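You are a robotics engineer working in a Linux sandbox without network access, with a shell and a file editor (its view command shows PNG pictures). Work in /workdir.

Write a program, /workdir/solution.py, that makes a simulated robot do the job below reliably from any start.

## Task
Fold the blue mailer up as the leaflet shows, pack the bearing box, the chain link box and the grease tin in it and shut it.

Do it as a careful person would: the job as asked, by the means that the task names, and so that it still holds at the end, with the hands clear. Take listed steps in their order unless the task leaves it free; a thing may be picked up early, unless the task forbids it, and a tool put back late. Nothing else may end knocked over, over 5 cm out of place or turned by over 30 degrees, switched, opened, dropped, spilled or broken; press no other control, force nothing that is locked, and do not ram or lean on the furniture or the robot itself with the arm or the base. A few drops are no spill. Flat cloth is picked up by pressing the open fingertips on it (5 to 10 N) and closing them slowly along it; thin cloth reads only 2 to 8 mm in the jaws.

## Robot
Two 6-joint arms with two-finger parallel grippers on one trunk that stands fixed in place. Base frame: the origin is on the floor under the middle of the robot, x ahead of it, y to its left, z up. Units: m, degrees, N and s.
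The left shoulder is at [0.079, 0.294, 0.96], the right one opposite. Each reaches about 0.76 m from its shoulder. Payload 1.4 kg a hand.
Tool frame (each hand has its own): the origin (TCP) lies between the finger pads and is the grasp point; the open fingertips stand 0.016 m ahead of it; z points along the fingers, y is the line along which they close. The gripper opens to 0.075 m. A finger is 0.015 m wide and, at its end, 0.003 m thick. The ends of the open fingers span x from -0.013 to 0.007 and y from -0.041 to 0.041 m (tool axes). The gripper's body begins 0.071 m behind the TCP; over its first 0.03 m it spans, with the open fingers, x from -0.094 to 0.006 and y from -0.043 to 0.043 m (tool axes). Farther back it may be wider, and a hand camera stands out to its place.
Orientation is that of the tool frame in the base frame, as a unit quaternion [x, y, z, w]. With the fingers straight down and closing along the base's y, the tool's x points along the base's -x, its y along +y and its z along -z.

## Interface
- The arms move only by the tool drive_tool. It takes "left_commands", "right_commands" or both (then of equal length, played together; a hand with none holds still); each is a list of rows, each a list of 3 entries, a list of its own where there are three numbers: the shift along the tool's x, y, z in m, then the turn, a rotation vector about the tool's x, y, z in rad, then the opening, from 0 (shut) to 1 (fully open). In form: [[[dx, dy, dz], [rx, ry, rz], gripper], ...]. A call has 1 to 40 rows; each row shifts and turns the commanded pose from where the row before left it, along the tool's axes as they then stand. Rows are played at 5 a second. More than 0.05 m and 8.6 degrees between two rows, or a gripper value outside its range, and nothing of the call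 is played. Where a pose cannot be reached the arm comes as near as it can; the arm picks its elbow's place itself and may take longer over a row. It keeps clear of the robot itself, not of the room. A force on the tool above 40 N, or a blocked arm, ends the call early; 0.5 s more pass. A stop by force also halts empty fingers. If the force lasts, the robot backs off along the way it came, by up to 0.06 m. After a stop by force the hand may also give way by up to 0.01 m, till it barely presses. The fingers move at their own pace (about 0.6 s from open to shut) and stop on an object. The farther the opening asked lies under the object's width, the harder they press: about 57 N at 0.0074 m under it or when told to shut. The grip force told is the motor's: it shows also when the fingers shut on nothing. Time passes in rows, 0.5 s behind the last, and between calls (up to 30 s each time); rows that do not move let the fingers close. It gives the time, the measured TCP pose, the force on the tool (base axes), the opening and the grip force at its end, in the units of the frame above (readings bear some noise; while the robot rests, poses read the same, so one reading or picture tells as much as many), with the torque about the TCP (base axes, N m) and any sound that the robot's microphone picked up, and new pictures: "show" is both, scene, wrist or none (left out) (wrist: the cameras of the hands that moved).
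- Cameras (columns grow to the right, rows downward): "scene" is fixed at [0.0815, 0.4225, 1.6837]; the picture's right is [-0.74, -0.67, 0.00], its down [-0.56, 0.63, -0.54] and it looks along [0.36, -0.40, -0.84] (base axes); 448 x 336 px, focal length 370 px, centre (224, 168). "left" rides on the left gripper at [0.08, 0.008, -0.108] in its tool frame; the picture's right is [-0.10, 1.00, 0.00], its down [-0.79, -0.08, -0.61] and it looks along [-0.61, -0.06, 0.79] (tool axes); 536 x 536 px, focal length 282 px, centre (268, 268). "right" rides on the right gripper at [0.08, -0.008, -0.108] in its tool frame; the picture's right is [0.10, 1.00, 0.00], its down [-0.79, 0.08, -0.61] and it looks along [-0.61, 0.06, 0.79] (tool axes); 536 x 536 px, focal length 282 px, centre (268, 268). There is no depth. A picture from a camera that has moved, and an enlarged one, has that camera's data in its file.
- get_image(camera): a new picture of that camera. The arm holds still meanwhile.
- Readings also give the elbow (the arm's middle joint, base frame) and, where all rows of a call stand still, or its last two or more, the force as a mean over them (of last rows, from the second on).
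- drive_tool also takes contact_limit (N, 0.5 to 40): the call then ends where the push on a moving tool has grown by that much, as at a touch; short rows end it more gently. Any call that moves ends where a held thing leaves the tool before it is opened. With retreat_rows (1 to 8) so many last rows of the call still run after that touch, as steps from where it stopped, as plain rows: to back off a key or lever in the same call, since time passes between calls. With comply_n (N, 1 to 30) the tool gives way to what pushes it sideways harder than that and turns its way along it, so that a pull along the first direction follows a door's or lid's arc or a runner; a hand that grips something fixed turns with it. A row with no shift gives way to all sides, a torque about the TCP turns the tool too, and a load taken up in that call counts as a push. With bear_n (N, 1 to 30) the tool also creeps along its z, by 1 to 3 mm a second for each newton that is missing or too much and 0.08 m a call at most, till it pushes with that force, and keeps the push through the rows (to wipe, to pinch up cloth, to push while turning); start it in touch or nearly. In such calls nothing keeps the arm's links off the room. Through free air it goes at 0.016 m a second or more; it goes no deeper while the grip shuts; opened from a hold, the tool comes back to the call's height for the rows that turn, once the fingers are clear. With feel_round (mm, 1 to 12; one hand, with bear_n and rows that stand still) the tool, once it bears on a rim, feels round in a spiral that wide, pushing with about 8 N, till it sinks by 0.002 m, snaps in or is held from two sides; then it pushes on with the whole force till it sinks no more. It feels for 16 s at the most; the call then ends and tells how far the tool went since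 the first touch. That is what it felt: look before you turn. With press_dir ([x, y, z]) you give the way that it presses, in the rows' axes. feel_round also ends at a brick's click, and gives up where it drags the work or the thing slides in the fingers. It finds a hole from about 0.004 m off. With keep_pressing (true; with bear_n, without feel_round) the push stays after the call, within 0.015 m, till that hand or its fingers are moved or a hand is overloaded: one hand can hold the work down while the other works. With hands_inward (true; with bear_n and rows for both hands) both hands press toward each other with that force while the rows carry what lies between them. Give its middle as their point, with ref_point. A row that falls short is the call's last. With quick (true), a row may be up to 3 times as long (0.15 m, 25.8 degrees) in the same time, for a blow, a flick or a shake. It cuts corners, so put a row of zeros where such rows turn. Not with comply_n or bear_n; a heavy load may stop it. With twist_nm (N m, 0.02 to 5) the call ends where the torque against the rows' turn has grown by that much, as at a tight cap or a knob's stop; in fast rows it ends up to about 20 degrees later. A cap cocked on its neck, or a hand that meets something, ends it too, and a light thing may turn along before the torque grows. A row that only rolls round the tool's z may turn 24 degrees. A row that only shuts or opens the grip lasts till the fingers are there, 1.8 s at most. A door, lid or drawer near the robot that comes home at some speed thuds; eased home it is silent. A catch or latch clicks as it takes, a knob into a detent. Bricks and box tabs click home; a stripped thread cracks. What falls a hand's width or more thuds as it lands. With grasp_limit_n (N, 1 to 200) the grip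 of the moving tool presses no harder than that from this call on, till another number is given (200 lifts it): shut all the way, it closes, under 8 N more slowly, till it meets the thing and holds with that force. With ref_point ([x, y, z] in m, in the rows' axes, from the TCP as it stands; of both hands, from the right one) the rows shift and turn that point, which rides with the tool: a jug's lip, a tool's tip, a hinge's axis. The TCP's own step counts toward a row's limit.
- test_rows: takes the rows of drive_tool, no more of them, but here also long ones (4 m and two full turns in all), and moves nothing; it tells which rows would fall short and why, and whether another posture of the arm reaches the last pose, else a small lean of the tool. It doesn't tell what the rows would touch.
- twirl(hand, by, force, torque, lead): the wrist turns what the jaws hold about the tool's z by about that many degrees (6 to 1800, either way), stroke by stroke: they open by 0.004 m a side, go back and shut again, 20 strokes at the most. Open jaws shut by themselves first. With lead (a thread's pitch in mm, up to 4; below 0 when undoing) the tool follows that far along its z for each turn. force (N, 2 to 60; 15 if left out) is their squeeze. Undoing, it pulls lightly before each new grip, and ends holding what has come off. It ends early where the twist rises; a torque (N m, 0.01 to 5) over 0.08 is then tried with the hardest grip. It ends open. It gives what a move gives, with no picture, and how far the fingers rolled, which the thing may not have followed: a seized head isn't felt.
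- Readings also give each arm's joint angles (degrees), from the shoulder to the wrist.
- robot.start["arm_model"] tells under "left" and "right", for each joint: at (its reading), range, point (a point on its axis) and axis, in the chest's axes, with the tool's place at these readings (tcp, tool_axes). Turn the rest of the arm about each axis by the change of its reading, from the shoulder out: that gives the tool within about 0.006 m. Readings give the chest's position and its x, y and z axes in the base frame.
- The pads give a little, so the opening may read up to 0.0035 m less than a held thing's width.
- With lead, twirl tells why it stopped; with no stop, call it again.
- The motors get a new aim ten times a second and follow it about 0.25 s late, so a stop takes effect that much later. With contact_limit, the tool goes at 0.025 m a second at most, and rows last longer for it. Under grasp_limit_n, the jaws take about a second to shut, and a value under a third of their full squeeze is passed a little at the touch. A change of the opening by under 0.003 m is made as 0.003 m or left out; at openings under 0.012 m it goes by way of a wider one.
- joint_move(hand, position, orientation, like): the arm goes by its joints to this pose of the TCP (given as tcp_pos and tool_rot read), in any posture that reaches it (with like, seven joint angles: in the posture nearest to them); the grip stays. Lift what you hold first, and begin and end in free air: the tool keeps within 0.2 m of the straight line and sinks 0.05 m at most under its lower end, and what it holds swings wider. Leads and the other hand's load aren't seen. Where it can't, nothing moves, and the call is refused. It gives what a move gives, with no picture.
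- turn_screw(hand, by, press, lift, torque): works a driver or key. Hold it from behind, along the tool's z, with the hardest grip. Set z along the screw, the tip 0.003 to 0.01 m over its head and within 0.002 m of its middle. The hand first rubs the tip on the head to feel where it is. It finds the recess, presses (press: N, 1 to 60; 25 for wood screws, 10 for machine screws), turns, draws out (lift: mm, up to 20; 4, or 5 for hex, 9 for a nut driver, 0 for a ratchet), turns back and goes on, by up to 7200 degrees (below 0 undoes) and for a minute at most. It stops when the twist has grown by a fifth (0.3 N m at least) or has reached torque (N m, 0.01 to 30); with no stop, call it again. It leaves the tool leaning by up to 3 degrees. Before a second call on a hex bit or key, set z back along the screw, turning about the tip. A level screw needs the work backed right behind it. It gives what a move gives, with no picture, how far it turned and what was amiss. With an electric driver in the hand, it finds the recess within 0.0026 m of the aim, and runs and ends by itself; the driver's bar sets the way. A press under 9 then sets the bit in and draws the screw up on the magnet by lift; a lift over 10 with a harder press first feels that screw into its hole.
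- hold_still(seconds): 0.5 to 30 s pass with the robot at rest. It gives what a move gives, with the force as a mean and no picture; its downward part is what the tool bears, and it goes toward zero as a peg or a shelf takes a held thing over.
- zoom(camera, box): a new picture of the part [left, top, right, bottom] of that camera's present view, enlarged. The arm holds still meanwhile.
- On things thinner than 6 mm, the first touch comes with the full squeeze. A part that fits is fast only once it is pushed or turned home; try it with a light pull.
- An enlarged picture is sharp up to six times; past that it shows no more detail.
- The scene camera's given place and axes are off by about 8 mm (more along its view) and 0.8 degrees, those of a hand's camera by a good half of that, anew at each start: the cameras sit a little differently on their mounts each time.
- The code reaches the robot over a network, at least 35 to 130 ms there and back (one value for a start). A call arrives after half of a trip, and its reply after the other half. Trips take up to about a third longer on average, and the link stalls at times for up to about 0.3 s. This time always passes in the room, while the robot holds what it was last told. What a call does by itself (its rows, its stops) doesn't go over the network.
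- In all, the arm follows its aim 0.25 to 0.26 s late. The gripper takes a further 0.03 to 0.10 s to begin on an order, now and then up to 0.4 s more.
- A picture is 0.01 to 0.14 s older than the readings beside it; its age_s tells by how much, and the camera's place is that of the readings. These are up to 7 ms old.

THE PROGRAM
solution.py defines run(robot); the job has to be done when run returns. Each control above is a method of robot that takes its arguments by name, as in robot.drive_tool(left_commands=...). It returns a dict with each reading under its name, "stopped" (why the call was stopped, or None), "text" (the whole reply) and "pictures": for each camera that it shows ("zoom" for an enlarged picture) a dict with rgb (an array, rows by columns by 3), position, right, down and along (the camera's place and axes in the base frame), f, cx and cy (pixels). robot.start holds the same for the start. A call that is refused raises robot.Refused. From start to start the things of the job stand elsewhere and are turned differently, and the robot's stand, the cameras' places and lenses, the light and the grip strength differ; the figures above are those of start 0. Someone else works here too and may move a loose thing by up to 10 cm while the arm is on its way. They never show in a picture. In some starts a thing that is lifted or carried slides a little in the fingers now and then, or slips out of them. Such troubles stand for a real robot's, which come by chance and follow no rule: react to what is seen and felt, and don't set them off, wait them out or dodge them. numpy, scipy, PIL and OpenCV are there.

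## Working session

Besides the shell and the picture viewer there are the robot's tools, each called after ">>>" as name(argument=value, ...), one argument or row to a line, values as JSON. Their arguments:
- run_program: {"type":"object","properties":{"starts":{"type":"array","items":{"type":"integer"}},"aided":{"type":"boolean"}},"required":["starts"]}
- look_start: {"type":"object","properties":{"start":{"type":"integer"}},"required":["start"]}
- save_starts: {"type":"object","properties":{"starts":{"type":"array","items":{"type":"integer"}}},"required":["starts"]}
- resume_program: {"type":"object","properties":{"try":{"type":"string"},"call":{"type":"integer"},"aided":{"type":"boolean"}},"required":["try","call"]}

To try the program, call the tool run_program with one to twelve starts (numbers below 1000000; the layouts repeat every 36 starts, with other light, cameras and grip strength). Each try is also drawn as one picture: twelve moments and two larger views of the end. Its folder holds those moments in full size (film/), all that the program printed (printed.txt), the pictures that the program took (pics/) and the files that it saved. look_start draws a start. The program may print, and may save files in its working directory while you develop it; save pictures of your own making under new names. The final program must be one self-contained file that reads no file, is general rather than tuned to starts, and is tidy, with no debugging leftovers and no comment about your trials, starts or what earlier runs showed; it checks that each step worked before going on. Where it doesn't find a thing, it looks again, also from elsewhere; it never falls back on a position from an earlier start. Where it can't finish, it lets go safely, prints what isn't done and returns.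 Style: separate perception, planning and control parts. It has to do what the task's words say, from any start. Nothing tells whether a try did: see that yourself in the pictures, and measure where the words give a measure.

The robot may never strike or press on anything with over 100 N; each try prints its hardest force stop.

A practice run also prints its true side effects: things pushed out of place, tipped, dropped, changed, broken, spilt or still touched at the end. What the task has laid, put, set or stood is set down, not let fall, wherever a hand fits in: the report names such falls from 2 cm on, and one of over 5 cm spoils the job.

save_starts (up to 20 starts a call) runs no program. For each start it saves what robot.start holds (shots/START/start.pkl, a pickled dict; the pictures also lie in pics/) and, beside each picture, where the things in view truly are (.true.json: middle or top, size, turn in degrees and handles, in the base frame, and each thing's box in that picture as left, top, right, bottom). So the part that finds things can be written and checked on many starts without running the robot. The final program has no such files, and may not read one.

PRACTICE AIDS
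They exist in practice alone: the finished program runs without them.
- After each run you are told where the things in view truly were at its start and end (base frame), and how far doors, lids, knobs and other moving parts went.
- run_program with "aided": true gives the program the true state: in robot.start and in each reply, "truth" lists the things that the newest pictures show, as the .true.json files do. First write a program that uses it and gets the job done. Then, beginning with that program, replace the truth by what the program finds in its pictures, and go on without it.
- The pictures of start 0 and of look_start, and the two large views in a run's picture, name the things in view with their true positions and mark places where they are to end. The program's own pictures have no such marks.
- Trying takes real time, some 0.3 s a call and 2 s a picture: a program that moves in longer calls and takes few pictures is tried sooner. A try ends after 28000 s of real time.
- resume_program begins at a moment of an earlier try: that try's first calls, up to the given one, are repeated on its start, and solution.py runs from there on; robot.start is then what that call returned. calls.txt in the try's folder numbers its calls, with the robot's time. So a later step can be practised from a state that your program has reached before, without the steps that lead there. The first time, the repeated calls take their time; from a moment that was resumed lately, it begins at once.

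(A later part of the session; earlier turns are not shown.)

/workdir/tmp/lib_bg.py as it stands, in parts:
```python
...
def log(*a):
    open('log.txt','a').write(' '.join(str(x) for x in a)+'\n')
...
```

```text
truly, parts that move: blue mailer right outer wall turns from 90 (shut) to 0 (open) degrees: -0 at the start, -4.1 to 84.5 on the way, 39.4 at the end; blue mailer right back ear turns from 90 (shut) to 0 (open) degrees: 0 at the start, -25.2 to 141.9 on the way, 72.6 at the end; blue mailer right wall top turns from 90 (shut) to 0 (open) degrees: -0 at the start, -0.2 to 27.8 on the way, 11 at the end; blue mailer back wall turns from 90 (shut) to 0 (open) degrees: -0 at the start, -0 to 87.5 on the way, 68.9 at the end; blue mailer right front ear turns from 90 (shut) to 0 (open) degrees: -0 at the start, -5.9 to 144.8 on the way, 74.1 at the end; blue mailer right inner wall turns from 90 (shut) to 0 (open) degrees: 0 at the start, -0.1 to 59.6 on the way, 28.1 at the end; blue mailer front wall turns from 90 (shut) to 0 (open) degrees: 0 at the start, 0 to 140.6 on the way, 64 at the end; blue mailer right lid wing turns from 90 (shut) to 0 (open) degrees: 0 at the start, -0.2 to 0 on the way, -0.2 at the end
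Stopped: the mailer would not slide into place.
Not done: raise the left side wall
Not done: roll in the right side wall
Not done: roll in the left side wall
Not done: pack the spares
Not done: bend the lid's right wing
Not done: bend the lid's left wing
Not done: bend the tuck flap
Not done: shut the lid

start 25: the program ran to its end; ended at 1414 s after 615 calls; force stops 0; side effects: none; picture: runs/080_start25/film.png
truly, at the start (base frame, m): blue mailer middle [0.427, 0.276, 0.741], turned -52.0 degrees; bearing box middle [0.356, -0.165, 0.752], turned 155.0 degrees; blue mailer inside top [0.431, 0.278, 0.743], turned -52.0 degrees; chain link box middle [0.392, -0.101, 0.752], turned 148.0 degrees; grease tin middle [0.428, -0.038, 0.753], turned 151.0 degrees; blue mailer front wall middle [0.358, 0.222, 0.741], turned to 0.0 degrees (shut 90.0, open 0.0); blue mailer left front ear middle [0.289, 0.314, 0.741], turned to -0.0 degrees (shut 90.0, open 0.0); blue mailer right front ear middle [0.429, 0.132, 0.741], turned to -0.0 degrees (shut 90.0, open 0.0); blue mailer left outer wall middle [0.351, 0.375, 0.741], turned to -0.0 degrees (shut 90.0, open 0.0); blue mailer left wall top middle [0.33, 0.403, 0.741], turned to 0.0 degrees (shut 90.0, open 0.0); blue mailer right outer wall middle [0.504, 0.177, 0.741], turned to -0.0 degrees (shut 90.0, open 0.0); blue mailer left inner wall middle [0.309, 0.43, 0.741], turned to 0.0 degrees (shut 90.0, open 0.0); blue mailer right wall top middle [0.525, 0.149, 0.741], turned to 0.0 degrees (shut 90.0, open 0.0); blue mailer back wall middle [0.497, 0.33, 0.741], turned to -0.0 degrees (shut 90.0, open 0.0); blue mailer right inner wall middle [0.546, 0.122, 0.741], turned to 0.0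 degrees (shut 90.0, open 0.0); blue mailer left back ear middle [0.426, 0.42, 0.741], turned to 0.0 degrees (shut 90.0, open 0.0)
truly, at the end (base frame, m): blue mailer middle [0.35, 0.257, 0.741], turned -107.0 degrees; bearing box middle [0.393, -0.202, 0.752], turned 168.0 degrees; blue mailer inside top [0.353, 0.256, 0.743], turned -107.0 degrees; chain link box middle [0.407, -0.127, 0.752], turned 161.0 degrees; grease tin middle [0.422, -0.052, 0.753], turned 166.0 degrees; blue mailer left inner wall middle [0.395, 0.405, 0.814], turned to 5.6 degrees (shut 90.0, open 0.0); blue mailer left front ear middle [0.334, 0.364, 0.779], turned to 72.2 degrees (shut 90.0, open 0.0); blue mailer left wall top middle [0.393, 0.397, 0.78], turned to 36.7 degrees (shut 90.0, open 0.0); blue mailer left outer wall middle [0.385, 0.371, 0.759], turned to 34.2 degrees (shut 90.0, open 0.0); blue mailer front wall middle [0.284, 0.277, 0.77], turned to 66.9 degrees (shut 90.0, open 0.0); blue mailer left back ear middle [0.429, 0.336, 0.78], turned to 70.4 degrees (shut 90.0, open 0.0); blue mailer left lid wing middle [0.495, 0.322, 0.841], turned to 0.0 degrees (shut 90.0, open 0.0); blue mailer lid middle [0.464, 0.222, 0.841], turned to -0.0 degrees (shut 90.0, open 0.0); blue mailer right front ear middle [0.278, 0.179, 0.779], turned to 76.3 degrees (shut 90.0, open 0.0); blue mailer tuck flap middle [0.507, 0.209, 0.911], turned to -0.0 degrees (shut 90.0, open 0.0); blue mailer back wall middle [0.42, 0.235, 0.768], turned to 57.4 degrees (shut 90.0, open 0.0)
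truly, parts that move: blue mailer front wall turns from 90 (shut) to 0 (open) degrees: 0 at the start, 0 to 140.6 on the way, 66.9 at the end; blue mailer left front ear turns from 90 (shut) to 0 (open) degrees: -0 at the start, -25 to 141.9 on the way, 72.2 at the end; blue mailer right front ear turns from 90 (shut) to 0 (open) degrees: -0 at the start, -6.1 to 147.8 on the way, 76.3 at the end; blue mailer left outer wall turns from 90 (shut) to 0 (open) degrees: -0 at the start, -0 to 75.8 on the way, 34.2 at the end; blue mailer left wall top turns from 90 (shut) to 0 (open) degrees: 0 at the start, -0.3 to 76 on the way, 36.7 at the end; blue mailer right outer wall turns from 90 (shut) to 0 (open) degrees: -0 at the start, -4.7 to 89.4 on the way, 50.3 at the end; blue mailer left inner wall turns from 90 (shut) to 0 (open) degrees: 0 at the start, -0.4 to 16.3 on the way, 5.6 at the end; blue mailer right wall top turns from 90 (shut) to 0 (open) degrees: 0 at the start, -0.2 to 17 on the way, 6.3 at the end
Stopped: the mailer is not to be seen.
Not done: roll in the right side wall
Not done: roll in the left side wall
Not done: pack the spares
Not done: bend the lid's right wing
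Not done: bend the lid's left wing
Not done: bend the tuck flap
Not done: shut the lid
```

```bash
cd /workdir; grep -h '==\|robot t\|FAIL\|BODY' tmp/bg1.txt tmp/bg2.txt | cut -c1-110 | awk '/==/{printf "\n%s ",$2;next}{printf "%s; ",$0}' | cut -c1-200; echo; for d in runs/080_*; do echo "${d#runs/080_start}: $(grep STAGE $d/log.txt | awk '{printf "%s ",$NF}') fails before s07: $(sed '/STAGE s07/q' $d/log.txt | grep -c FAIL)"; done; for d in runs/080_*; do sed '/STAGE s07/q' $d/log.txt | grep 'FAIL' | cut -c1-200 | sed "s/^/${d#runs/080_start}: /"; done
```

```text
13 robot t 916 cpu 95; 
14 robot t 905 cpu 120; 
15 robot t 925 cpu 103; 
16 robot t 915 cpu 91; 
17 robot t 903 cpu 76; 
18 robot t 965 cpu 166; 
19 robot t 909 cpu 172; 
20 robot t 935 cpu 120; 
21 robot t 933 cpu 178; 
22 robot t 943 cpu 397; 
23 robot t 913 cpu 411; 
24 robot t 957 cpu 343; 
25 robot t 981 cpu 114; 
26 robot t 950 cpu 122; 
27 robot t 935 cpu 121; 
28 robot t 915 cpu 88; 
29 robot t 930 cpu 156; 
30 robot t 898 cpu 166; 
31 robot t 914 cpu 139; 
32 robot t 921 cpu 114; 
33 robot t 906 cpu 250; 
34 robot t 914 cpu 427; 
35 robot t 906 cpu 344; 
0 robot t 916 cpu 232; 

1: t0 t89 t285 t444 t505 t528 t574 t641 t734 t1323  fails before s07: 0
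13: t0 t96 t285 t454 t518 t544 t592 t660  fails before s07: 1
18: t0 t88 t288 t454 t522 t547 t584 t652 t750  fails before s07: 0
2: t0 t97 t270 t436 t534 t558 t605 t672 t755  fails before s07: 1
20: t0 t87 t243 t429 t492 t552 t588 t653 t771  fails before s07: 0
21: t0 t177 t445 t592 t655 t680 t718 t787 t872  fails before s07: 5
25: t0 t93 t397 t562 t629 t652 t703 t772 t935 t1000  fails before s07: 1
3: t0 t92 t262 t398 t462 t484 t522 t589 t707  fails before s07: 0
5: t0 t84 t261 t423 t486 t511 t556 t619  fails before s07: 0
6: t0 t86 t242 t403 t468 t491 t530 t602 t686 t748  fails before s07: 0
7: t0 t90 t261 t423 t483 t508 t545 t609 t702  fails before s07: 0
9: t0 t86 t243 t409 t470 t495 t532 t599 t747 t817  fails before s07: 0
13: FAIL left hand out of reach, approached as far as the arm can: row 1 (row 1: the arm would meet the robot's body; short by 0.004 m and 1.0 degrees) ['place', 'drag', 'move_both', 'follow', '_play']
2: FAIL stopped in row 21 (right hand): the force on the tool passed its limit at 40 N (the readings are from after the stop); the commanded pose is now the measured one ['place', 'drag', 'move_both', 'f
21: FAIL stopped in row 18 (right hand): the arm was blocked; the commanded pose is now the measured one ['attempt', 'calibrate', 'park', 'go', 'follow', '_play']
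21: FAIL stopped in row 28 (right hand): the arm was blocked; the commanded pose is now the measured one ['attempt', 'calibrate', 'park', 'go', 'follow', '_play']
21: FAIL the right arm cannot reach [0.42  0.12  0.759] ['set_up', 'place', 'drag', 'move_both', 'track']
21: FAIL the right arm cannot reach [0.443 0.121 0.759] ['set_up', 'place', 'drag', 'move_both', 'track']
21: FAIL stopped in row 20 (right hand): the arm was blocked; the commanded pose is now the measured one ['free_hands', 'park', 'go', 'follow', '_play']
25: FAIL right hand out of reach, approached as far as the arm can: row 17 (row 17: the arm would meet the robot's body; short by 0.005 m and 0.0 degrees) ['place', 'drag', 'move_both', 'follow', '_play']
```

```bash
cd /workdir; sed -n '/STAGE s01/,/STAGE s03/p' runs/080_start3/log.txt | grep -v '^plan R press' | cut -c1-150 | head -70
```

```text
STAGE s01 raise the back wall #42 t92
plan L lift ear_back_left -0.005 0.052 0 -1 m17 
drag [0.375 0.23 ] 14 press right [ 0  -0.125 0  ] (28, 0, 45) m12 press left [0.02 0.125 0  ] (0, 0, 0) m29
  see#46 [0.458 0.179] 19 s0.96/447 
      #49 M=[0.393, 0.221, 0.741] 16 t0
  see#51 [0.386 0.224] 16 s0.93/319 ['floor']
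      #52 M=[0.385, 0.226, 0.741] 14 t0
  see#54 [0.378 0.228] 15 s0.91/327 ['floor']
plan L lift ear_back_left -0.005 0.052 0 -1 m17 
  see#58 [0.379 0.226] 14 s0.98/213 
  see#64 [0.379 0.226] 14 s0.84/135 
      #67 ebL=12
  see#70 [0.379 0.226] 14 s0.87/310 ebL=12 
  see#72 [0.379 0.227] 14 s0.91/575 ebL=12 
plan L lift ear_back_left -0.005 0.052 0 -1 m17 
  see#75 [0.379 0.226] 14 s0.85/121 
      #78 ebL=103
      #79 ebL=51
  see#81 [0.38  0.226] 14 s0.90/300 ebL=51 
plan L NONE carry_stroke 
plan L carry back 28 -1 ((30, 80), (60, 65), (88, 60)) m4 
  see#84 [0.38  0.227] 14 s0.94/205 
  see#88 [0.38  0.226] 14 s0.99/170 
      #90 ebL=80
      #91 back=79 ebL=62 M=[0.384, 0.227, 0.745] 14 t2
      #92 back=35 ebL=72
      #93 ebL=62 M=[0.384, 0.227, 0.742] 14 t0
      #94 ebL=51
  see#96 [0.38  0.226] 15 s0.83/286 back=33 ebL=51 ebR=1 
plan L carry back 36 1 ((46, 26), (75, 25), (90, 8), (110, -12), (130, -25), (165, -33)) m9 
  see#99 [0.38  0.226] 14 s0.96/211 
  see#103 [0.38  0.228] 15 s0.92/156 
      #105 back=41 ebL=27
      #106 ebL=-23 wingR=-10
      #107 ebL=-28 ebR=-25 wingR=0
      #108 back=91 ebL=10 ebR=-10 M=[0.389, 0.23, 0.744] 13 t0
      #109 back=81 ebL=7
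  see#112 [0.384 0.23 ] 14 s0.93/270 back=80 ebL=6 ebR=-9 
STAGE s02 raise the front wall #112 t262
plan L lift ear_front_left 0.005 0.052 0 -1 m17 
drag [0.42  0.232] -5 press right [ 0  -0.185 0  ] (15, 0, 0) m24 press left [0  0.185 0  ] (0, 25, 0) m12
  see#117 [0.383 0.229] 13 s0.99/241 
      #120 M=[0.412, 0.232, 0.742] 0 t0
      #122 back=76
  see#122 [0.409 0.233] -0 s0.88/160 ['floor']
      #123 M=[0.419, 0.232, 0.742] -3 t0
  see#125 [0.414 0.233] -3 s0.89/157 ['floor']
  see#128 [0.417 0.232] -4 s0.91/167 ['floor']
      #129 M=[0.423, 0.232, 0.742] -4 t0
plan L lift ear_front_left 0.005 0.052 0 -1 m17 
  see#132 [0.419 0.231] -5 s0.98/166 
  see#136 [0.417 0.231] -4 s0.94/69 
      #139 efL=101
      #140 efL=51
  see#142 [0.417 0.232] -4 s0.94/281 efL=51 
plan L carry front 37 1 ((0, 48), (60, 28), (85, 0), (105, -18), (120, -25)) m5 
  see#145 [0.416 0.232] -4 s0.89/274 
      #147 efL=48
      #148 efL=-9 front=91
      #149 efL=-26 front=117
      #150 efL=23 front=63
      #151 efL=9
      #152 efL=6
  see#154 [0.419 0.231] -5 s0.92/222 front=60 efL=6 efR=1 
plan L tip_over front -0.03 0.063 168 8 1 m22 
  see#157 [0.42  0.231] -5 s0.87/191 
      #160 front=60
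  see#161 [0.418 0.23 ] -5 s0.97/95 
      #163 efL=-6 efR=-6 front=140
      #164 efR=-1 front=74
```

```bash
cd /workdir; cat > dev/st.sh <<'EOF'
# usage: st.sh run start fromstage [lines] [width]
cd /workdir; echo "== $2"; sed -n "/STAGE $3/,\$p" runs/$1_start$2/log.txt | sed "s/np.float64//g; s/; the commanded pose is now the measured one//; s/(the readings are from after the stop)//; s/, '_play'//; s/, 'follow'//; s/'//g" | grep -v '^   STOP\|^  *SOUND.*thud$' | head -${4:-60} | cut -c1-${5:-140}
EOF
sh dev/st.sh 080 3 s06 75
```

```text
== 3
STAGE s06 fold in the right back ear #217 t522
plan R push ear_back_right 0.012 0.044 140 0.03 z[-0.1 0.8 -0.6] z[ 0.4 0.7 -0.6] m14 
plan L press left [0  0.19 0 ] (0, 0, 0) m24 
drag [0.41  0.222] -26 press right [ 0.02 -0.185 0  ] (15, 0, 0) m23 press left [0  0.185 0  ] (15, -50, 90) m14
  see#222 [0.366 0.234] 3 s0.95/232 
      #225 M=[0.406, 0.225, 0.742] -20 t0
  see#227 [0.403 0.224] -21 s0.61/187 [floor]
      #228 M=[0.412, 0.223, 0.742] -24 t0
  see#230 [0.407 0.223] -24 s0.91/169 [floor]
  see#233 [0.409 0.223] -25 s0.92/167 [floor]
plan R push ear_back_right 0.012 0.044 140 0.03 z[-0.1 0.8 -0.6] z[ 0.4 0.7 -0.6] m15 
plan L press left [0  0.19 0 ] (0, 0, 0) m26 
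  see#237 [0.409 0.221] -24 s0.99/141 
  see#241 [0.409 0.223] -25 s0.97/259 
      #243 back=70 ebR=141
      #244 ebR=72
  see#246 [0.41  0.223] -25 s0.98/341 back=70 ebR=72 
STAGE s07 raise the right side wall #246 t589
plan R lift inner_right 0.0 0.061 0 -1 m8 
plan L press left [0  0.025 0  ] (15, 0, 0) m23 
drag [0.372 0.232] -3 press right [ 0  -0.185 0  ] (15, 0, 0) m16 press left [0  0.185 0  ] (0, 0, 0) m26
  see#251 [0.408 0.222] -25 s0.91/323 
      #254 M=[0.389, 0.23, 0.742] -8 t0
  see#256 [0.382 0.23 ] -8 s0.92/180 [floor]
      #257 M=[0.382, 0.232, 0.742] -5 t0
  see#259 [0.376 0.233] -5 s0.90/186 [floor]
  see#262 [0.374 0.233] -4 s0.90/182 [floor]
plan R lift inner_right 0.0 0.061 0 -1 m8 
plan L press left [0  0.025 0  ] (15, 0, 0) m21 
  see#266 [0.374 0.233] -4 s0.93/150 
  see#270 [0.374 0.231] -4 s0.96/124 
  see#278 [0.375 0.232] -4 s0.92/299 ebR=72 outerR=-0 innerR=0 
  see#280 [0.374 0.233] -4 s0.90/518 ebR=72 outerR=-1 innerR=1 
plan R lift inner_right 0.0 0.061 0 -1 m8 
  see#283 [0.375 0.233] -4 s0.96/118 
      #286 innerR=30
      #287 innerR=63
      #288 innerR=30
  see#290 [0.375 0.232] -4 s0.92/293 ebR=72 outerR=-1 innerR=21(30) 
plan R raise_side -1 -0.01 26 -1 m19 
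  see#293 [0.377 0.233] -4 s0.90/171 innerR=21(30) 
      #295 ebR=85 efR=84 innerR=60 outerR=78
      #296 ebR=72 efR=76 innerR=31 outerR=37
  see#298 [0.375 0.232] -4 s0.90/369 ebR=72 outerR=36 innerR=21(31) 
STAGE s08 raise the left side wall #298 t707
plan L lift inner_left 0.0 0.061 0 -1 m17 
plan R press right [ 0  -0.025 0  ] (40, -25, 0) m21 
  see#302 [0.375 0.232] -4 s0.90/138 innerR=21(31) 
  see#306 [0.375 0.231] -4 s0.94/121 innerR=21(31) 
      #309 innerL=20
      #311 innerL=7
  see#313 [0.374 0.231] -4 s0.79/188 ebL=70 outerL=1 innerL=21(7) innerR=21(31) 
plan L raise_side 1 -0.01 26 -1 m44 
  see#316 [0.376 0.231] -3 s0.91/253 innerL=21(7) innerR=21(31) 
  see#321 [0.374 0.232] -4 s0.73/300 ebL=70 outerL=2 innerL=20(5) innerR=21(31) 
  see#323 [0.375 0.232] -4 s0.80/534 ebL=70 outerL=2 innerL=19(5) innerR=21(31) 
plan L raise_side 1 -0.01 26 -1 m42 
  see#326 [0.373 0.231] -4 s0.93/256 innerL=20(5) innerR=21(31) 
  see#331 [0.375 0.232] -4 s0.58/290 ebL=70 outerL=27(0) innerL=1(6) innerR=21(31) [outerL, innerL]
  see#331 [0.374 0.233] -4 s0.75/299 ebL=70 outerL=1 innerL=21(6) innerR=21(31) 
  see#333 [0.375 0.232] -4 s0.79/538 ebL=70 outerL=1 innerL=21(6) innerR=20(31) 
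plan L raise_side 1 -0.01 26 -1 m43 
FAIL stopped in row 2 (right hand): the arm was blocked (hand on something outside) [raise_side, set_up_side, set_up, hold, move]
free_hands #334
      #335 front=65 M=[0.375, 0.23, 0.741] -3 t0
  see#341 [0.367 0.229] -3 s0.97/185 ebL=71 innerL=20(6) innerR=20(31) outerL=2 
plan L raise_side 1 -0.01 26 -1 m44 
plan R press right [ 0  -0.025 0  ] (40, -25, 0) m15 
  see#343 [0.37  0.229] -4 s0.88/135 innerL=19(6) innerR=20(31) 
  see#347 [0.37  0.229] -3 s0.90/265 innerL=21(6) innerR=20(31) 
  see#352 [0.369 0.23 ] -3 s0.59/296 ebL=70 outerL=27(0) innerL=1(6) innerR=20(31) [outerL, innerL]
  see#352 [0.369 0.23 ] -3 s0.74/305 ebL=70 outerL=1 innerL=21(6) innerR=20(31) 
  see#354 [0.368 0.23 ] -3 s0.83/502 ebL=70 outerL=1 innerL=21(6) innerR=20(31) 
plan L raise_side 1 -0.01 26 -1 m44 
  see#357 [0.37  0.229] -3 s0.92/258 innerL=21(6) innerR=20(31) 
```

```bash
cd /workdir; sh dev/st.sh 080 6 s09 42; sh dev/st.sh 080 9 s09 30; grep -h -B4 -A2 'limit at' runs/080_start{13,1,2}/log.txt | cut -c1-150 | grep -v FAIL
```

```text
== 6
STAGE s09 roll in the right side wall #321 t748
plan R roll -1 -0.01 26 -1 m11 
plan L press left [0  0.04 0 ] (50, -50, 0) m5 
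  see#325 [0.374 0.231] -4 s0.84/220 innerL=22(7) innerR=20(29) 
  see#329 [0.374 0.233] -5 s0.96/230 innerL=22(7) innerR=19(29) 
      #332 ebR=100 efR=99 innerR=67 outerR=93
  see#335 [0.373 0.23 ] -4 s0.90/433 front=65 back=69 ebL=71 efL=72 innerL=22(7) ebR=95(99) innerR=47(68) [efL]
plan L brace 1 0.042 24 1 m12 
      #336 innerR=70
  see#337 [0.371 0.231] -4 s0.88/255 innerL=22(7) ebR=95(98) innerR=49(70) 
      #342 ebL=85 ebR=90 efL=86 efR=90 innerR=76 outerR=90
  see#344 [0.372 0.232] -4 s0.88/353 front=85(66) back=86(69) ebL=86 efL=88 innerL=23(7) ebR=95(90) efR=97(90) innerR=51(76) [efL, floor]
      #345 innerR=128
      #346 innerR=122
      #348 ebL=87 efL=88 innerR=119
      #350 ebR=84 efR=84 innerR=71 outerR=55
      #351 ebL=71 ebR=80 efL=72 efR=75
  see#353 [0.372 0.23 ] -5 s0.65/376 front=73(66) back=79(69) ebL=84(71) efL=87(72) innerL=22(7) ebR=95(80) efR=97(75) outerR=92(54) innerR=
  see#353 [0.372 0.23 ] -5 s0.65/373 front=73(66) back=79(69) ebL=84(71) efL=87(72) innerL=22(7) ebR=95(80) efR=97(75) outerR=92(54) innerR=
      #354 innerR=68 outerR=48 M=[0.367, 0.232, 0.741] -7 t0
  see#355 [0.372 0.229] -5 s0.60/552 front=73(66) back=79(69) ebL=82(71) efL=87(72) innerL=22(7) ebR=95(80) efR=97(74) outerR=95(48) innerR=
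  see#355 [0.372 0.229] -5 s0.70/578 front=73(66) back=79(69) ebL=83(71) efL=87(72) innerL=22(7) ebR=95(80) efR=97(74) outerR=53(48) innerR=
plan R roll -1 -0.018 20 -1 m11 
plan L press left [-0.008 0.055 0  ] (40, -50, 0) m4 
plan L press left [0  0.04 0 ] (28, -25, 45) m14 4s
      #356 back=79 front=73
  see#357 [0.369 0.232] -8 s0.58/202 ebL=75(71) efL=86(72) innerL=25(7) ebR=94(80) efR=97(74) outerR=53(48) innerR=54(68) 
      #360 ebR=77
  see#361 [0.367 0.231] -7 s0.89/208 ebL=76(71) efL=86(72) innerL=25(7) ebR=94(77) efR=97(74) innerR=51(68) 
      #364 ebR=83 efR=110 innerR=71 outerR=68
  see#367 [0.367 0.229] -7 s0.72/411 front=73 back=77 ebL=72 efL=74 innerL=24(7) ebR=95(83) efR=95(109) outerR=85(67) innerR=48(71) 
plan L brace 1 0.042 24 1 m11 
  see#369 [0.366 0.228] -7 s0.91/254 innerL=23(7) ebR=95(83) efR=95(109) outerR=82(67) innerR=47(71) 
      #374 ebL=86 ebR=86 efL=86 efR=87 innerR=79
  see#376 [0.367 0.228] -7 s0.77/355 front=91(73) back=85(78) ebL=85 efL=86 innerL=23(7) ebR=95(86) efR=95(87) outerR=81(66) innerR=51(79) [
FAIL the inner wall would not go down [run, work, attempt, close_side, roll_side]
free_hands #377
      #378 ebR=83 innerR=68 outerR=49
      #379 ebL=71 ebR=74 efL=72 efR=74 M=[0.362, 0.229, 0.741] -5 t0
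      #382 back=75
  see#385 [0.362 0.227] -6 s0.61/239 front=74 back=76 ebL=87(71) efL=85(72) innerL=23(7) ebR=95(74) efR=95(74) outerR=90(49) innerR=75(68) [
  see#385 [0.362 0.227] -6 s0.61/239 front=74 back=76 ebL=87(71) efL=85(72) innerL=23(7) ebR=95(74) efR=95(74) outerR=90(49) innerR=75(68) [
== 9
STAGE s09 roll in the right side wall #331 t817
plan R roll -1 -0.01 26 -1 m13 
plan L press left [0  0.055 0  ] (50, -50, 0) m5 
  see#335 [0.375 0.229] -3 s0.66/176 innerL=23(9) innerR=25(5) 
      #339 efL=60 front=63
  see#341 [0.373 0.234] -4 s0.77/290 front=68(62) efL=75(59) innerL=23(9) innerR=25(5) 
      #343 ebR=101 efR=97 innerR=9 outerR=89
  see#346 [0.375 0.231] -5 s0.69/393 front=62 back=68 ebL=71 efL=74(59) innerL=23(8) ebR=95(101) innerR=39(9) [efL]
plan L NONE brace_stroke 
FAIL the left hand has no room to work [attempt, close_side, roll_side, brace, plan]
free_hands #346
      #347 ebR=73 efR=73 outerR=49 M=[0.369, 0.254, 0.741] -6 t0
  see#354 [0.371 0.253] -6 s0.88/195 front=64 back=67 efL=76(59) innerL=23(8) ebR=95(73) efR=98(73) outerR=79(49) innerR=37(6) [outerR, inne
  see#354 [0.371 0.253] -6 s0.85/202 front=64 back=67 efL=76(59) innerL=23(8) ebR=95(73) efR=98(73) outerR=79(49) innerR=39(6) [outerR, inne
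  see#356 [0.372 0.253] -6 s0.62/514 front=63 back=68 efL=76(59) innerL=23(8) ebR=95(73) efR=98(73) outerR=52(49) innerR=27(6) [front, inner
  see#356 [0.372 0.254] -6 s0.63/479 front=62 back=68 efL=76(59) innerL=24(8) ebR=95(73) efR=98(73) outerR=90(49) innerR=94(6) [front, outer
  see#358 [0.373 0.255] -6 s0.69/714 front=62 back=68 efL=75(59) innerL=24(8) ebR=95(73) efR=98(73) outerR=90(49) innerR=41(6) [front, outer
  see#358 [0.373 0.255] -6 s0.70/693 front=62 back=68 efL=75(59) innerL=24(8) ebR=95(73) efR=98(73) outerR=91(49) innerR=83(6) [front, outer
plan R seat -1 -0.015 34 1 m13 
      #359 M=[0.374, 0.251, 0.741] -3 t0
  see#361 [0.376 0.25 ] -3 s0.58/72 efL=75(59) innerL=24(8) ebR=96(73) efR=98(73) outerR=86(48) innerR=83(6) 
      #363 efR=67 front=69 outerR=45 M=[0.373, 0.251, 0.745] -3 t2
      #364 M=[0.373, 0.252, 0.741] -3 t0
  see#366 [0.373 0.252] -3 s0.68/311 front=72 back=68 efL=75(59) innerL=23(8) ebR=94(73) efR=98(66) outerR=85(43) innerR=83(6) [front, outer
  see#366 [0.373 0.252] -3 s0.68/310 front=71 back=68 efL=75(59) innerL=23(8) ebR=94(73) efR=98(66) outerR=85(43) innerR=83(6) [front, outer
      #367 innerR=6 outerR=42
  see#368 [0.374 0.252] -3 s0.73/526 front=71 back=68 efL=75(59) innerL=23(8) ebR=94(73) efR=98(66) outerR=85(42) innerR=85(6) [outerR, inne
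  see#368 [0.374 0.252] -3 s0.73/526 front=71 back=68 efL=75(59) innerL=23(8) ebR=94(73) efR=98(66) outerR=85(42) innerR=85(6) [front, outer
  see#370 [0.374 0.253] -3 s0.67/866 front=71 back=68 efL=75(59) innerL=23(8) ebR=94(73) efR=98(66) outerR=85(42) innerR=86(6) [front, outer
  see#370 [0.374 0.253] -3 s0.70/886 front=70 back=68 efL=74(59) innerL=23(8) ebR=93(73) efR=99(66) outerR=43 innerR=26(6) [front]
plan L press left [0  0.025 0  ] (40, -50, 0) m21 
  see#436 [0.341 0.242] -2 s0.88/146 innerR=22(6) 
  see#440 [0.34  0.244] -2 s0.96/189 innerR=22(6) 
      #442 M=[0.32, 0.245, 0.741] -9 t0
   STOP 442 stopped in row 16 (left hand): the force on the tool passed its limit at 125 N (the readings are from after the stop); the commanded pose 
free_hands #442
  see#449 [0.335 0.248] -9 s0.96/169 ebR=69 innerR=22(6) outerR=1 ['ebR', 'innerR', 'outerR']
--
plan R seat -1 0 18 1 m6 
  see#583 [0.345 0.22 ] -9 s0.77/59 efL=89(57) innerL=23(6) ebR=95(74) efR=95(76) outerR=91(41) innerR=65(68) 
      #584 innerR=71
      #586 back=75 ebR=67 efR=31 front=50 innerR=68 outerR=22 M=[0.347, 0.208, 0.75] -13 t5
   STOP 586 stopped in row 10 (right hand): the force on the tool passed its limit at 51 N (the readings are from after the stop); the commanded pose 
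free_hands #586
      #587 efR=56 front=58 innerR=64 outerR=25 M=[0.345, 0.209, 0.741] -11 t0
--
plan R press right [ 0  -0.19 0 ] (15, 0, 0) m23 
drag [0.365 0.235] 4 press right [ 0  -0.185 0  ] (15, 0, 0) m22 press left [0  0.185 0  ] (0, 0, 0) m28
  see#187 [0.438 0.235] -5 s0.90/292 
      #190 M=[0.365, 0.235, 0.742] 2 t0
   STOP 190 stopped in row 21 (right hand): the force on the tool passed its limit at 40 N (the readings are from after the stop); the commanded pose 
free_hands #190
  see#198 [0.437 0.228] -6 s0.05/235 front=74 efL=-5 efR=-1 ['front', 'efL', 'efR', 'floor']
--
  see#395 [0.34  0.239] -11 s0.56/86 innerL=20(0) ['floor']
  see#398 [0.37  0.234] -8 s0.32/112 innerL=20(0) ['floor']
  SEARCH [0.336 0.244] -21
  see#399 [0.338 0.238] -11 s0.60/88 innerL=20(0) ['floor']
   STOP 400 stopped in row 5 (right hand): the force on the tool passed its limit at 40 N (the readings are from after the stop); the commanded pose i
free_hands #400
  see#408 [0.341 0.235] -9 s0.97/178 ebL=72 innerL=8(2) outerL=0 
```

```bash
cd /workdir; ls; ls dev; wc -l dev/*.py; ls | tail -30
```

```text
__pycache__
dev
pics
runs
shots
solution.py
start0
tmp
a_base.py
b_model.py
b_spares.py
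c_arm.py
d_see.py
d_spares.py
e_plan.py
e_strokes.py
e_tpack.py
e_ulid.py
f_ctl.py
g_job.py
g_kpack.py
g_llid.py
lib.sh
mk.sh
mont.py
old
show.sh
st.sh
x_dev.py
   122 dev/a_base.py
   190 dev/b_model.py
    26 dev/b_spares.py
   146 dev/c_arm.py
   404 dev/d_see.py
    82 dev/d_spares.py
   272 dev/e_plan.py
   520 dev/e_strokes.py
    45 dev/e_tpack.py
   111 dev/e_ulid.py
   206 dev/f_ctl.py
   423 dev/g_job.py
   118 dev/g_kpack.py
    55 dev/g_llid.py
    11 dev/mont.py
   138 dev/x_dev.py
  2869 total
__pycache__
dev
pics
runs
shots
solution.py
start0
tmp
```

```bash
cd /workdir; cat dev/a_base.py dev/b_model.py
```

```text
"""Fold the blue roll-end mailer, pack the three spares into it and shut it."""
import re
from contextlib import suppress
from copy import copy
from functools import cache, partial
from itertools import product

import cv2
import numpy as np
from scipy.ndimage import map_coordinates
from scipy.optimize import minimize
from scipy.spatial import ConvexHull, cKDTree
from scipy.spatial.transform import Rotation

HANDS = ("left", "right")
MM = 1e-3
EX, EY, EZ = np.eye(3)
FULL_GAP = 0.075
BENCH = 0.74
NO_SPHERES = np.zeros((0, 4))


def other(hand):
    return HANDS[1 - HANDS.index(hand)]


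def side_of(hand):
    return 1 - 2 * HANDS.index(hand)


class JobFailed(Exception):
    """A step could not be done."""


# =============================================================================
# Geometry
# =============================================================================

def unit(v):
    v = np.asarray(v, float)
    return v / np.linalg.norm(v)


def skew(v):
    return np.array([[0, -v[2], v[1]], [v[2], 0, -v[0]], [-v[1], v[0], 0.0]])


def exp_rot(v):
    angle = np.linalg.norm(v)
    if angle < 1e-12:
        return np.eye(3)
    k = skew(np.asarray(v) / angle)
    return np.eye(3) + np.sin(angle) * k + (1 - np.cos(angle)) * k @ k


def log_rot(m):
    v = np.array([m[2, 1] - m[1, 2], m[0, 2] - m[2, 0], m[1, 0] - m[0, 1]]) / 2
    sine, cosine = np.linalg.norm(v), (np.trace(m) - 1) / 2
    if cosine < -0.9:
        return Rotation.from_matrix(m).as_rotvec()
    return v if sine < 1e-12 else v * np.arctan2(sine, cosine) / sine


def turn(axis, degrees):
    return exp_rot(unit(axis) * np.radians(degrees))


def tool_axes(z, x):
    """Tool orientation with the fingers along z and the camera side toward x."""
    z = unit(z)
    x = unit(np.asarray(x, float) - z * np.dot(x, z))
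    return np.column_stack([x, np.cross(z, x), z])


def wrap(degrees, period=360.0):
    return (degrees + period / 2) % period - period / 2


def heading(v):
    return np.degrees(np.arctan2(v[1], v[0]))


class Pose:
    """A rigid transform: position p and orientation R."""

    def __init__(self, p=(0, 0, 0), R=None):
        self.p = np.array(p, float)
        self.R = np.eye(3) if R is None else np.array(R, float)

    def __matmul__(self, other):
        if isinstance(other, Pose):
            return Pose(self.p + self.R @ other.p, self.R @ other.R)
        return np.asarray(other, float) @ self.R.T + self.p

    def inverse(self):
        return Pose(-self.R.T @ self.p, self.R.T)

    def shifted(self, d):
        return Pose(self.p + d, self.R)

    def toward(self, other, share):
        return Pose(self.p + share * (other.p - self.p),
                    self.R @ exp_rot(share * log_rot(self.R.T @ other.R)))

    def gap(self, other):
        """Distance in m and angle in degrees to another pose."""
        return (np.linalg.norm(other.p - self.p),
                np.degrees(np.linalg.norm(log_rot(self.R.T @ other.R))))


def is_near(pose, goal, distance, angle):
    return bool(np.all(np.less(pose.gap(goal), (distance, angle))))


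def about(point, axis, degrees):
    R = turn(axis, degrees)
    return Pose(point - R @ np.asarray(point, float), R)


DOWN = tool_axes(-EZ, -EX)


# =============================================================================
# The mailer: its own frame has the origin on the middle of the floor's upper
# face, x toward the lid, y to the left and z up.
# =============================================================================

CARD = 0.003
HALF_DEPTH, HALF_WIDTH, WALL = 0.0564, 0.0933, 0.0628


def in_outline(outline, point):
    return cv2.pointPolygonTest((outline[:, :2] / MM).astype("f4"),
                                (float(point[0] / MM), float(point[1] / MM)), False) >= 0


def outline_samples(outline, spacing):
    """Points along an outline and the outward normals there."""
    for a, b in zip(outline, np.roll(outline, -1, 0)):
        length = np.linalg.norm(b - a)
        if length < 0.006:
            continue
        along = (b - a) / length
        normal = np.cross(along, EZ)
        if in_outline(outline, (a + b) / 2 + normal * 0.5 * MM):
            normal = -normal
        for s in np.linspace(0.002, length - 0.002, max(2, int(length / spacing))):
            yield a + along * s, normal


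class Panel:
    """A flat piece of the blank, hinged to its parent; a positive angle folds it up."""

    def __init__(self, parent, hinge, axis, outline):
        self.parent = parent
        self.hinge = np.r_[np.array(hinge) * MM, -CARD / 2]
        self.axis = np.r_[axis, 0.0]
        self.outline = np.c_[np.array(outline, float) * MM, np.zeros(len(outline))]
        hull = ConvexHull(self.outline[:, :2])
        self.side_middles = np.c_[hull.points[hull.simplices].mean(1), np.zeros(len(hull.simplices))]
        hull = hull.equations
        self.normals = np.vstack([EZ, -EZ, np.c_[hull[:, :2], np.zeros(len(hull))]])
        self.offsets = np.r_[0, CARD, -hull[:, 2]]
        low, high = self.outline.min(0), self.outline.max(0)
        grid = np.mgrid[low[0]:high[0]:0.006, low[1]:high[1]:0.006].reshape(2, -1).T
        self.cloud = np.array([np.r_[p, 0] for p in grid if self.covers(p)]
                              + [p for p, _ in outline_samples(self.outline, 0.005)]) - EZ * CARD / 2

    def covers(self, point):
        return in_outline(self.outline, point)


def _mirrored(points):
    return [(x, -y) for x, y in points]


def _both_sides(half):
    return half + _mirrored(half)[::-1]


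def _blank():
    panels = {
        "floor": Panel(None, (0, 0), (1, 0), _both_sides([(-56.4, 93.3), (56.4, 93.3)])),
        "front": Panel("floor", (-56.4, 0), (0, 1), _both_sides(
            [(-108.6, 3), (-111, 8.5), (-119, 11.4), (-119, 90), (-56.4, 90)])),
        "back": Panel("floor", (56.4, 0), (0, -1), _both_sides([(56.4, 90), (119.3, 90)])),
        "lid": Panel("back", (119.3, 0), (0, -1), _both_sides([(119.3, 82.3), (228.6, 82.3)])),
        "tuck": Panel("lid", (228.6, 0), (0, -1), _both_sides(
            [(228.6, 77.3), (265, 77.3), (273, 75.6), (280, 71), (284.4, 64), (286, 56)])),
    }
    ear = [(59.5, 89.9), (59.5, 138.3), (64, 142.4), (101, 142.4), (115.2, 117), (117, 89.9)]
    sides = [
        ("ear_back", "back", (88, 89.9), ear),
        ("ear_front", "front", (-88, 89.9), [(-x, y) for x, y in ear]),
        ("outer", "floor", (0, 93.3), [(-56.4, 93.3), (-57.8, 98), (-57.8, 156.3),
                                       (57.8, 156.3), (57.8, 98), (56.4, 93.3)]),
        ("top", "outer", (0, 156.3), [(-53.7, 156.3), (-53.7, 163), (53.7, 163), (53.7, 156.3)]),
        ("inner", "top", (0, 163), [(-53.7, 163), (-50.5, 223.8), (50.5, 223.8), (53.7, 163)]),
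        ("wing", "lid", (174, 81.6), [(122, 81.6), (123, 89), (127, 99.3), (136, 112.7),
                                      (149.7, 124.5), (168.5, 135.9), (203.4, 135.9), (222, 81.6)]),
    ]
    for side in (1, -1):
        for name, parent, (x, y), outline in sides:
            panels[sided(name, side)] = Panel(
                parent if parent in panels else sided(parent, side), (x, side * y), (side, 0),
                outline if side > 0 else _mirrored(outline))
    return panels


def sided(name, side):
    return name + ("_left" if side > 0 else "_right")


PANELS = _blank()
SLOTS = [np.array([(sx * x, sy * y, 0) for x, y in ((18, 84.6), (41.6, 84.6), (41.6, 89), (18, 89))]) * MM
         for sx in (1, -1) for sy in (1, -1)]


def crease_of(name):
    """The narrow top of a side wall bends as much as the inner wall does, so they share one angle."""
    return name.replace("top", "inner")


CREASES = [name for name in PANELS if name != "floor" and crease_of(name) == name]


def lineage(name):
    """The creases between the panel and the floor."""
    return [] if name == "floor" else [crease_of(name)] + lineage(PANELS[name].parent)


def carried_by(crease):
    """The panels that move when this crease bends."""
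    return [name for name in PANELS if crease in lineage(name)]


def _joined(name, point, normal):
    """Whether the panel goes on into another one at this point of its outline."""
    return any(panel.covers(point + normal * 0.0015) for other, panel in PANELS.items()
               if panel.parent == name or other == PANELS[name].parent)


def _edges(name):
    """Points on the panel's cut edges and on the outside of its creases, and the edges' directions there."""
    samples = [(p - EZ * depth, np.cross(n, EZ)) for p, n in outline_samples(PANELS[name].outline, 0.005)
               for depth in ((CARD,) if _joined(name, p, n) else (0, CARD))
               if not (abs(p[1]) > 0.22 and 0.016 < abs(p[0]) < 0.044)
               and not (name == "front" and abs(p[1]) < 0.013 and p[0] < -0.1)]
    return np.array([p for p, _ in samples]), np.array([along for _, along in samples])


EDGES = {name: _edges(name) for name in PANELS}
BLUE_FACES = {name: np.array([True, True] + [_joined(name, *side) for side in zip(panel.side_middles, panel.normals[2:])])
              for name, panel in PANELS.items()}


class Mailer:
    """Where the mailer stands, and how far each crease is bent, in degrees."""

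    def __init__(self, pose, angles=None):
        self.pose, self.angles = pose, {name: (angles or {}).get(name, 0.0) for name in CREASES}
        self.panels = {"floor": pose}
        for name, panel in list(PANELS.items())[1:]:
            self.panels[name] = self.panels[panel.parent] @ about(panel.hinge, panel.axis, self.angles[crease_of(name)])

    def bent(self, angles):
        return Mailer(self.pose, self.angles | angles)

    def placed(self, pose):
        return Mailer(pose, self.angles)

    def is_rolled(self, side):
        return bool(self.angles[sided("inner", side)] > 80)

    def opening(self):
        """How many degrees the lid stands above its shut position."""
        return 180 - self.angles["back"] - self.angles["lid"]

    def crease(self, name):
        """A point on the panel's hinge and the hinge's axis, in the base frame."""
        return self.panels[name] @ PANELS[name].hinge, self.panels[name].R @ PANELS[name].axis

    def cloud(self, without=()):
        return np.vstack([self.panels[name] @ panel.cloud for name, panel in PANELS.items() if name not in without])

    def cast(self, origin, rays):
        """How far along each ray the card lies, and whether it shows a blue face there."""
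        depth, blue = np.full(len(rays), np.inf), np.zeros(len(rays), bool)
        for name, panel in PANELS.items():
            pose = self.panels[name]
            closing = rays @ pose.R @ panel.normals.T + 1e-12
            crossing = (panel.offsets - panel.normals @ (pose.inverse() @ origin)) / closing
            entry = np.where(closing < 0, crossing, -np.inf)
            near = entry.max(1)
            hit = (near > 0) & (near < np.minimum(depth, np.where(closing > 0, crossing, np.inf).min(1)))
            depth[hit], blue[hit] = near[hit], BLUE_FACES[name][entry[hit].argmax(1)]
        return depth, blue


def _flat_rim():
    rim = [(p, -n) for slot in SLOTS for p, n in outline_samples(slot, 0.005)]
    for panel in PANELS.values():
        for p, n in outline_samples(panel.outline, 0.005):
            at_tab = abs(p[1]) > 0.22 and 0.016 < abs(p[0]) < 0.044
            if not at_tab and not any(q.covers(p + n * 0.004) for q in PANELS.values()):
                rim.append((p, n))
    return np.array([p for p, _ in rim]), np.array([n for _, n in rim])


FLAT_RIM = _flat_rim()
```

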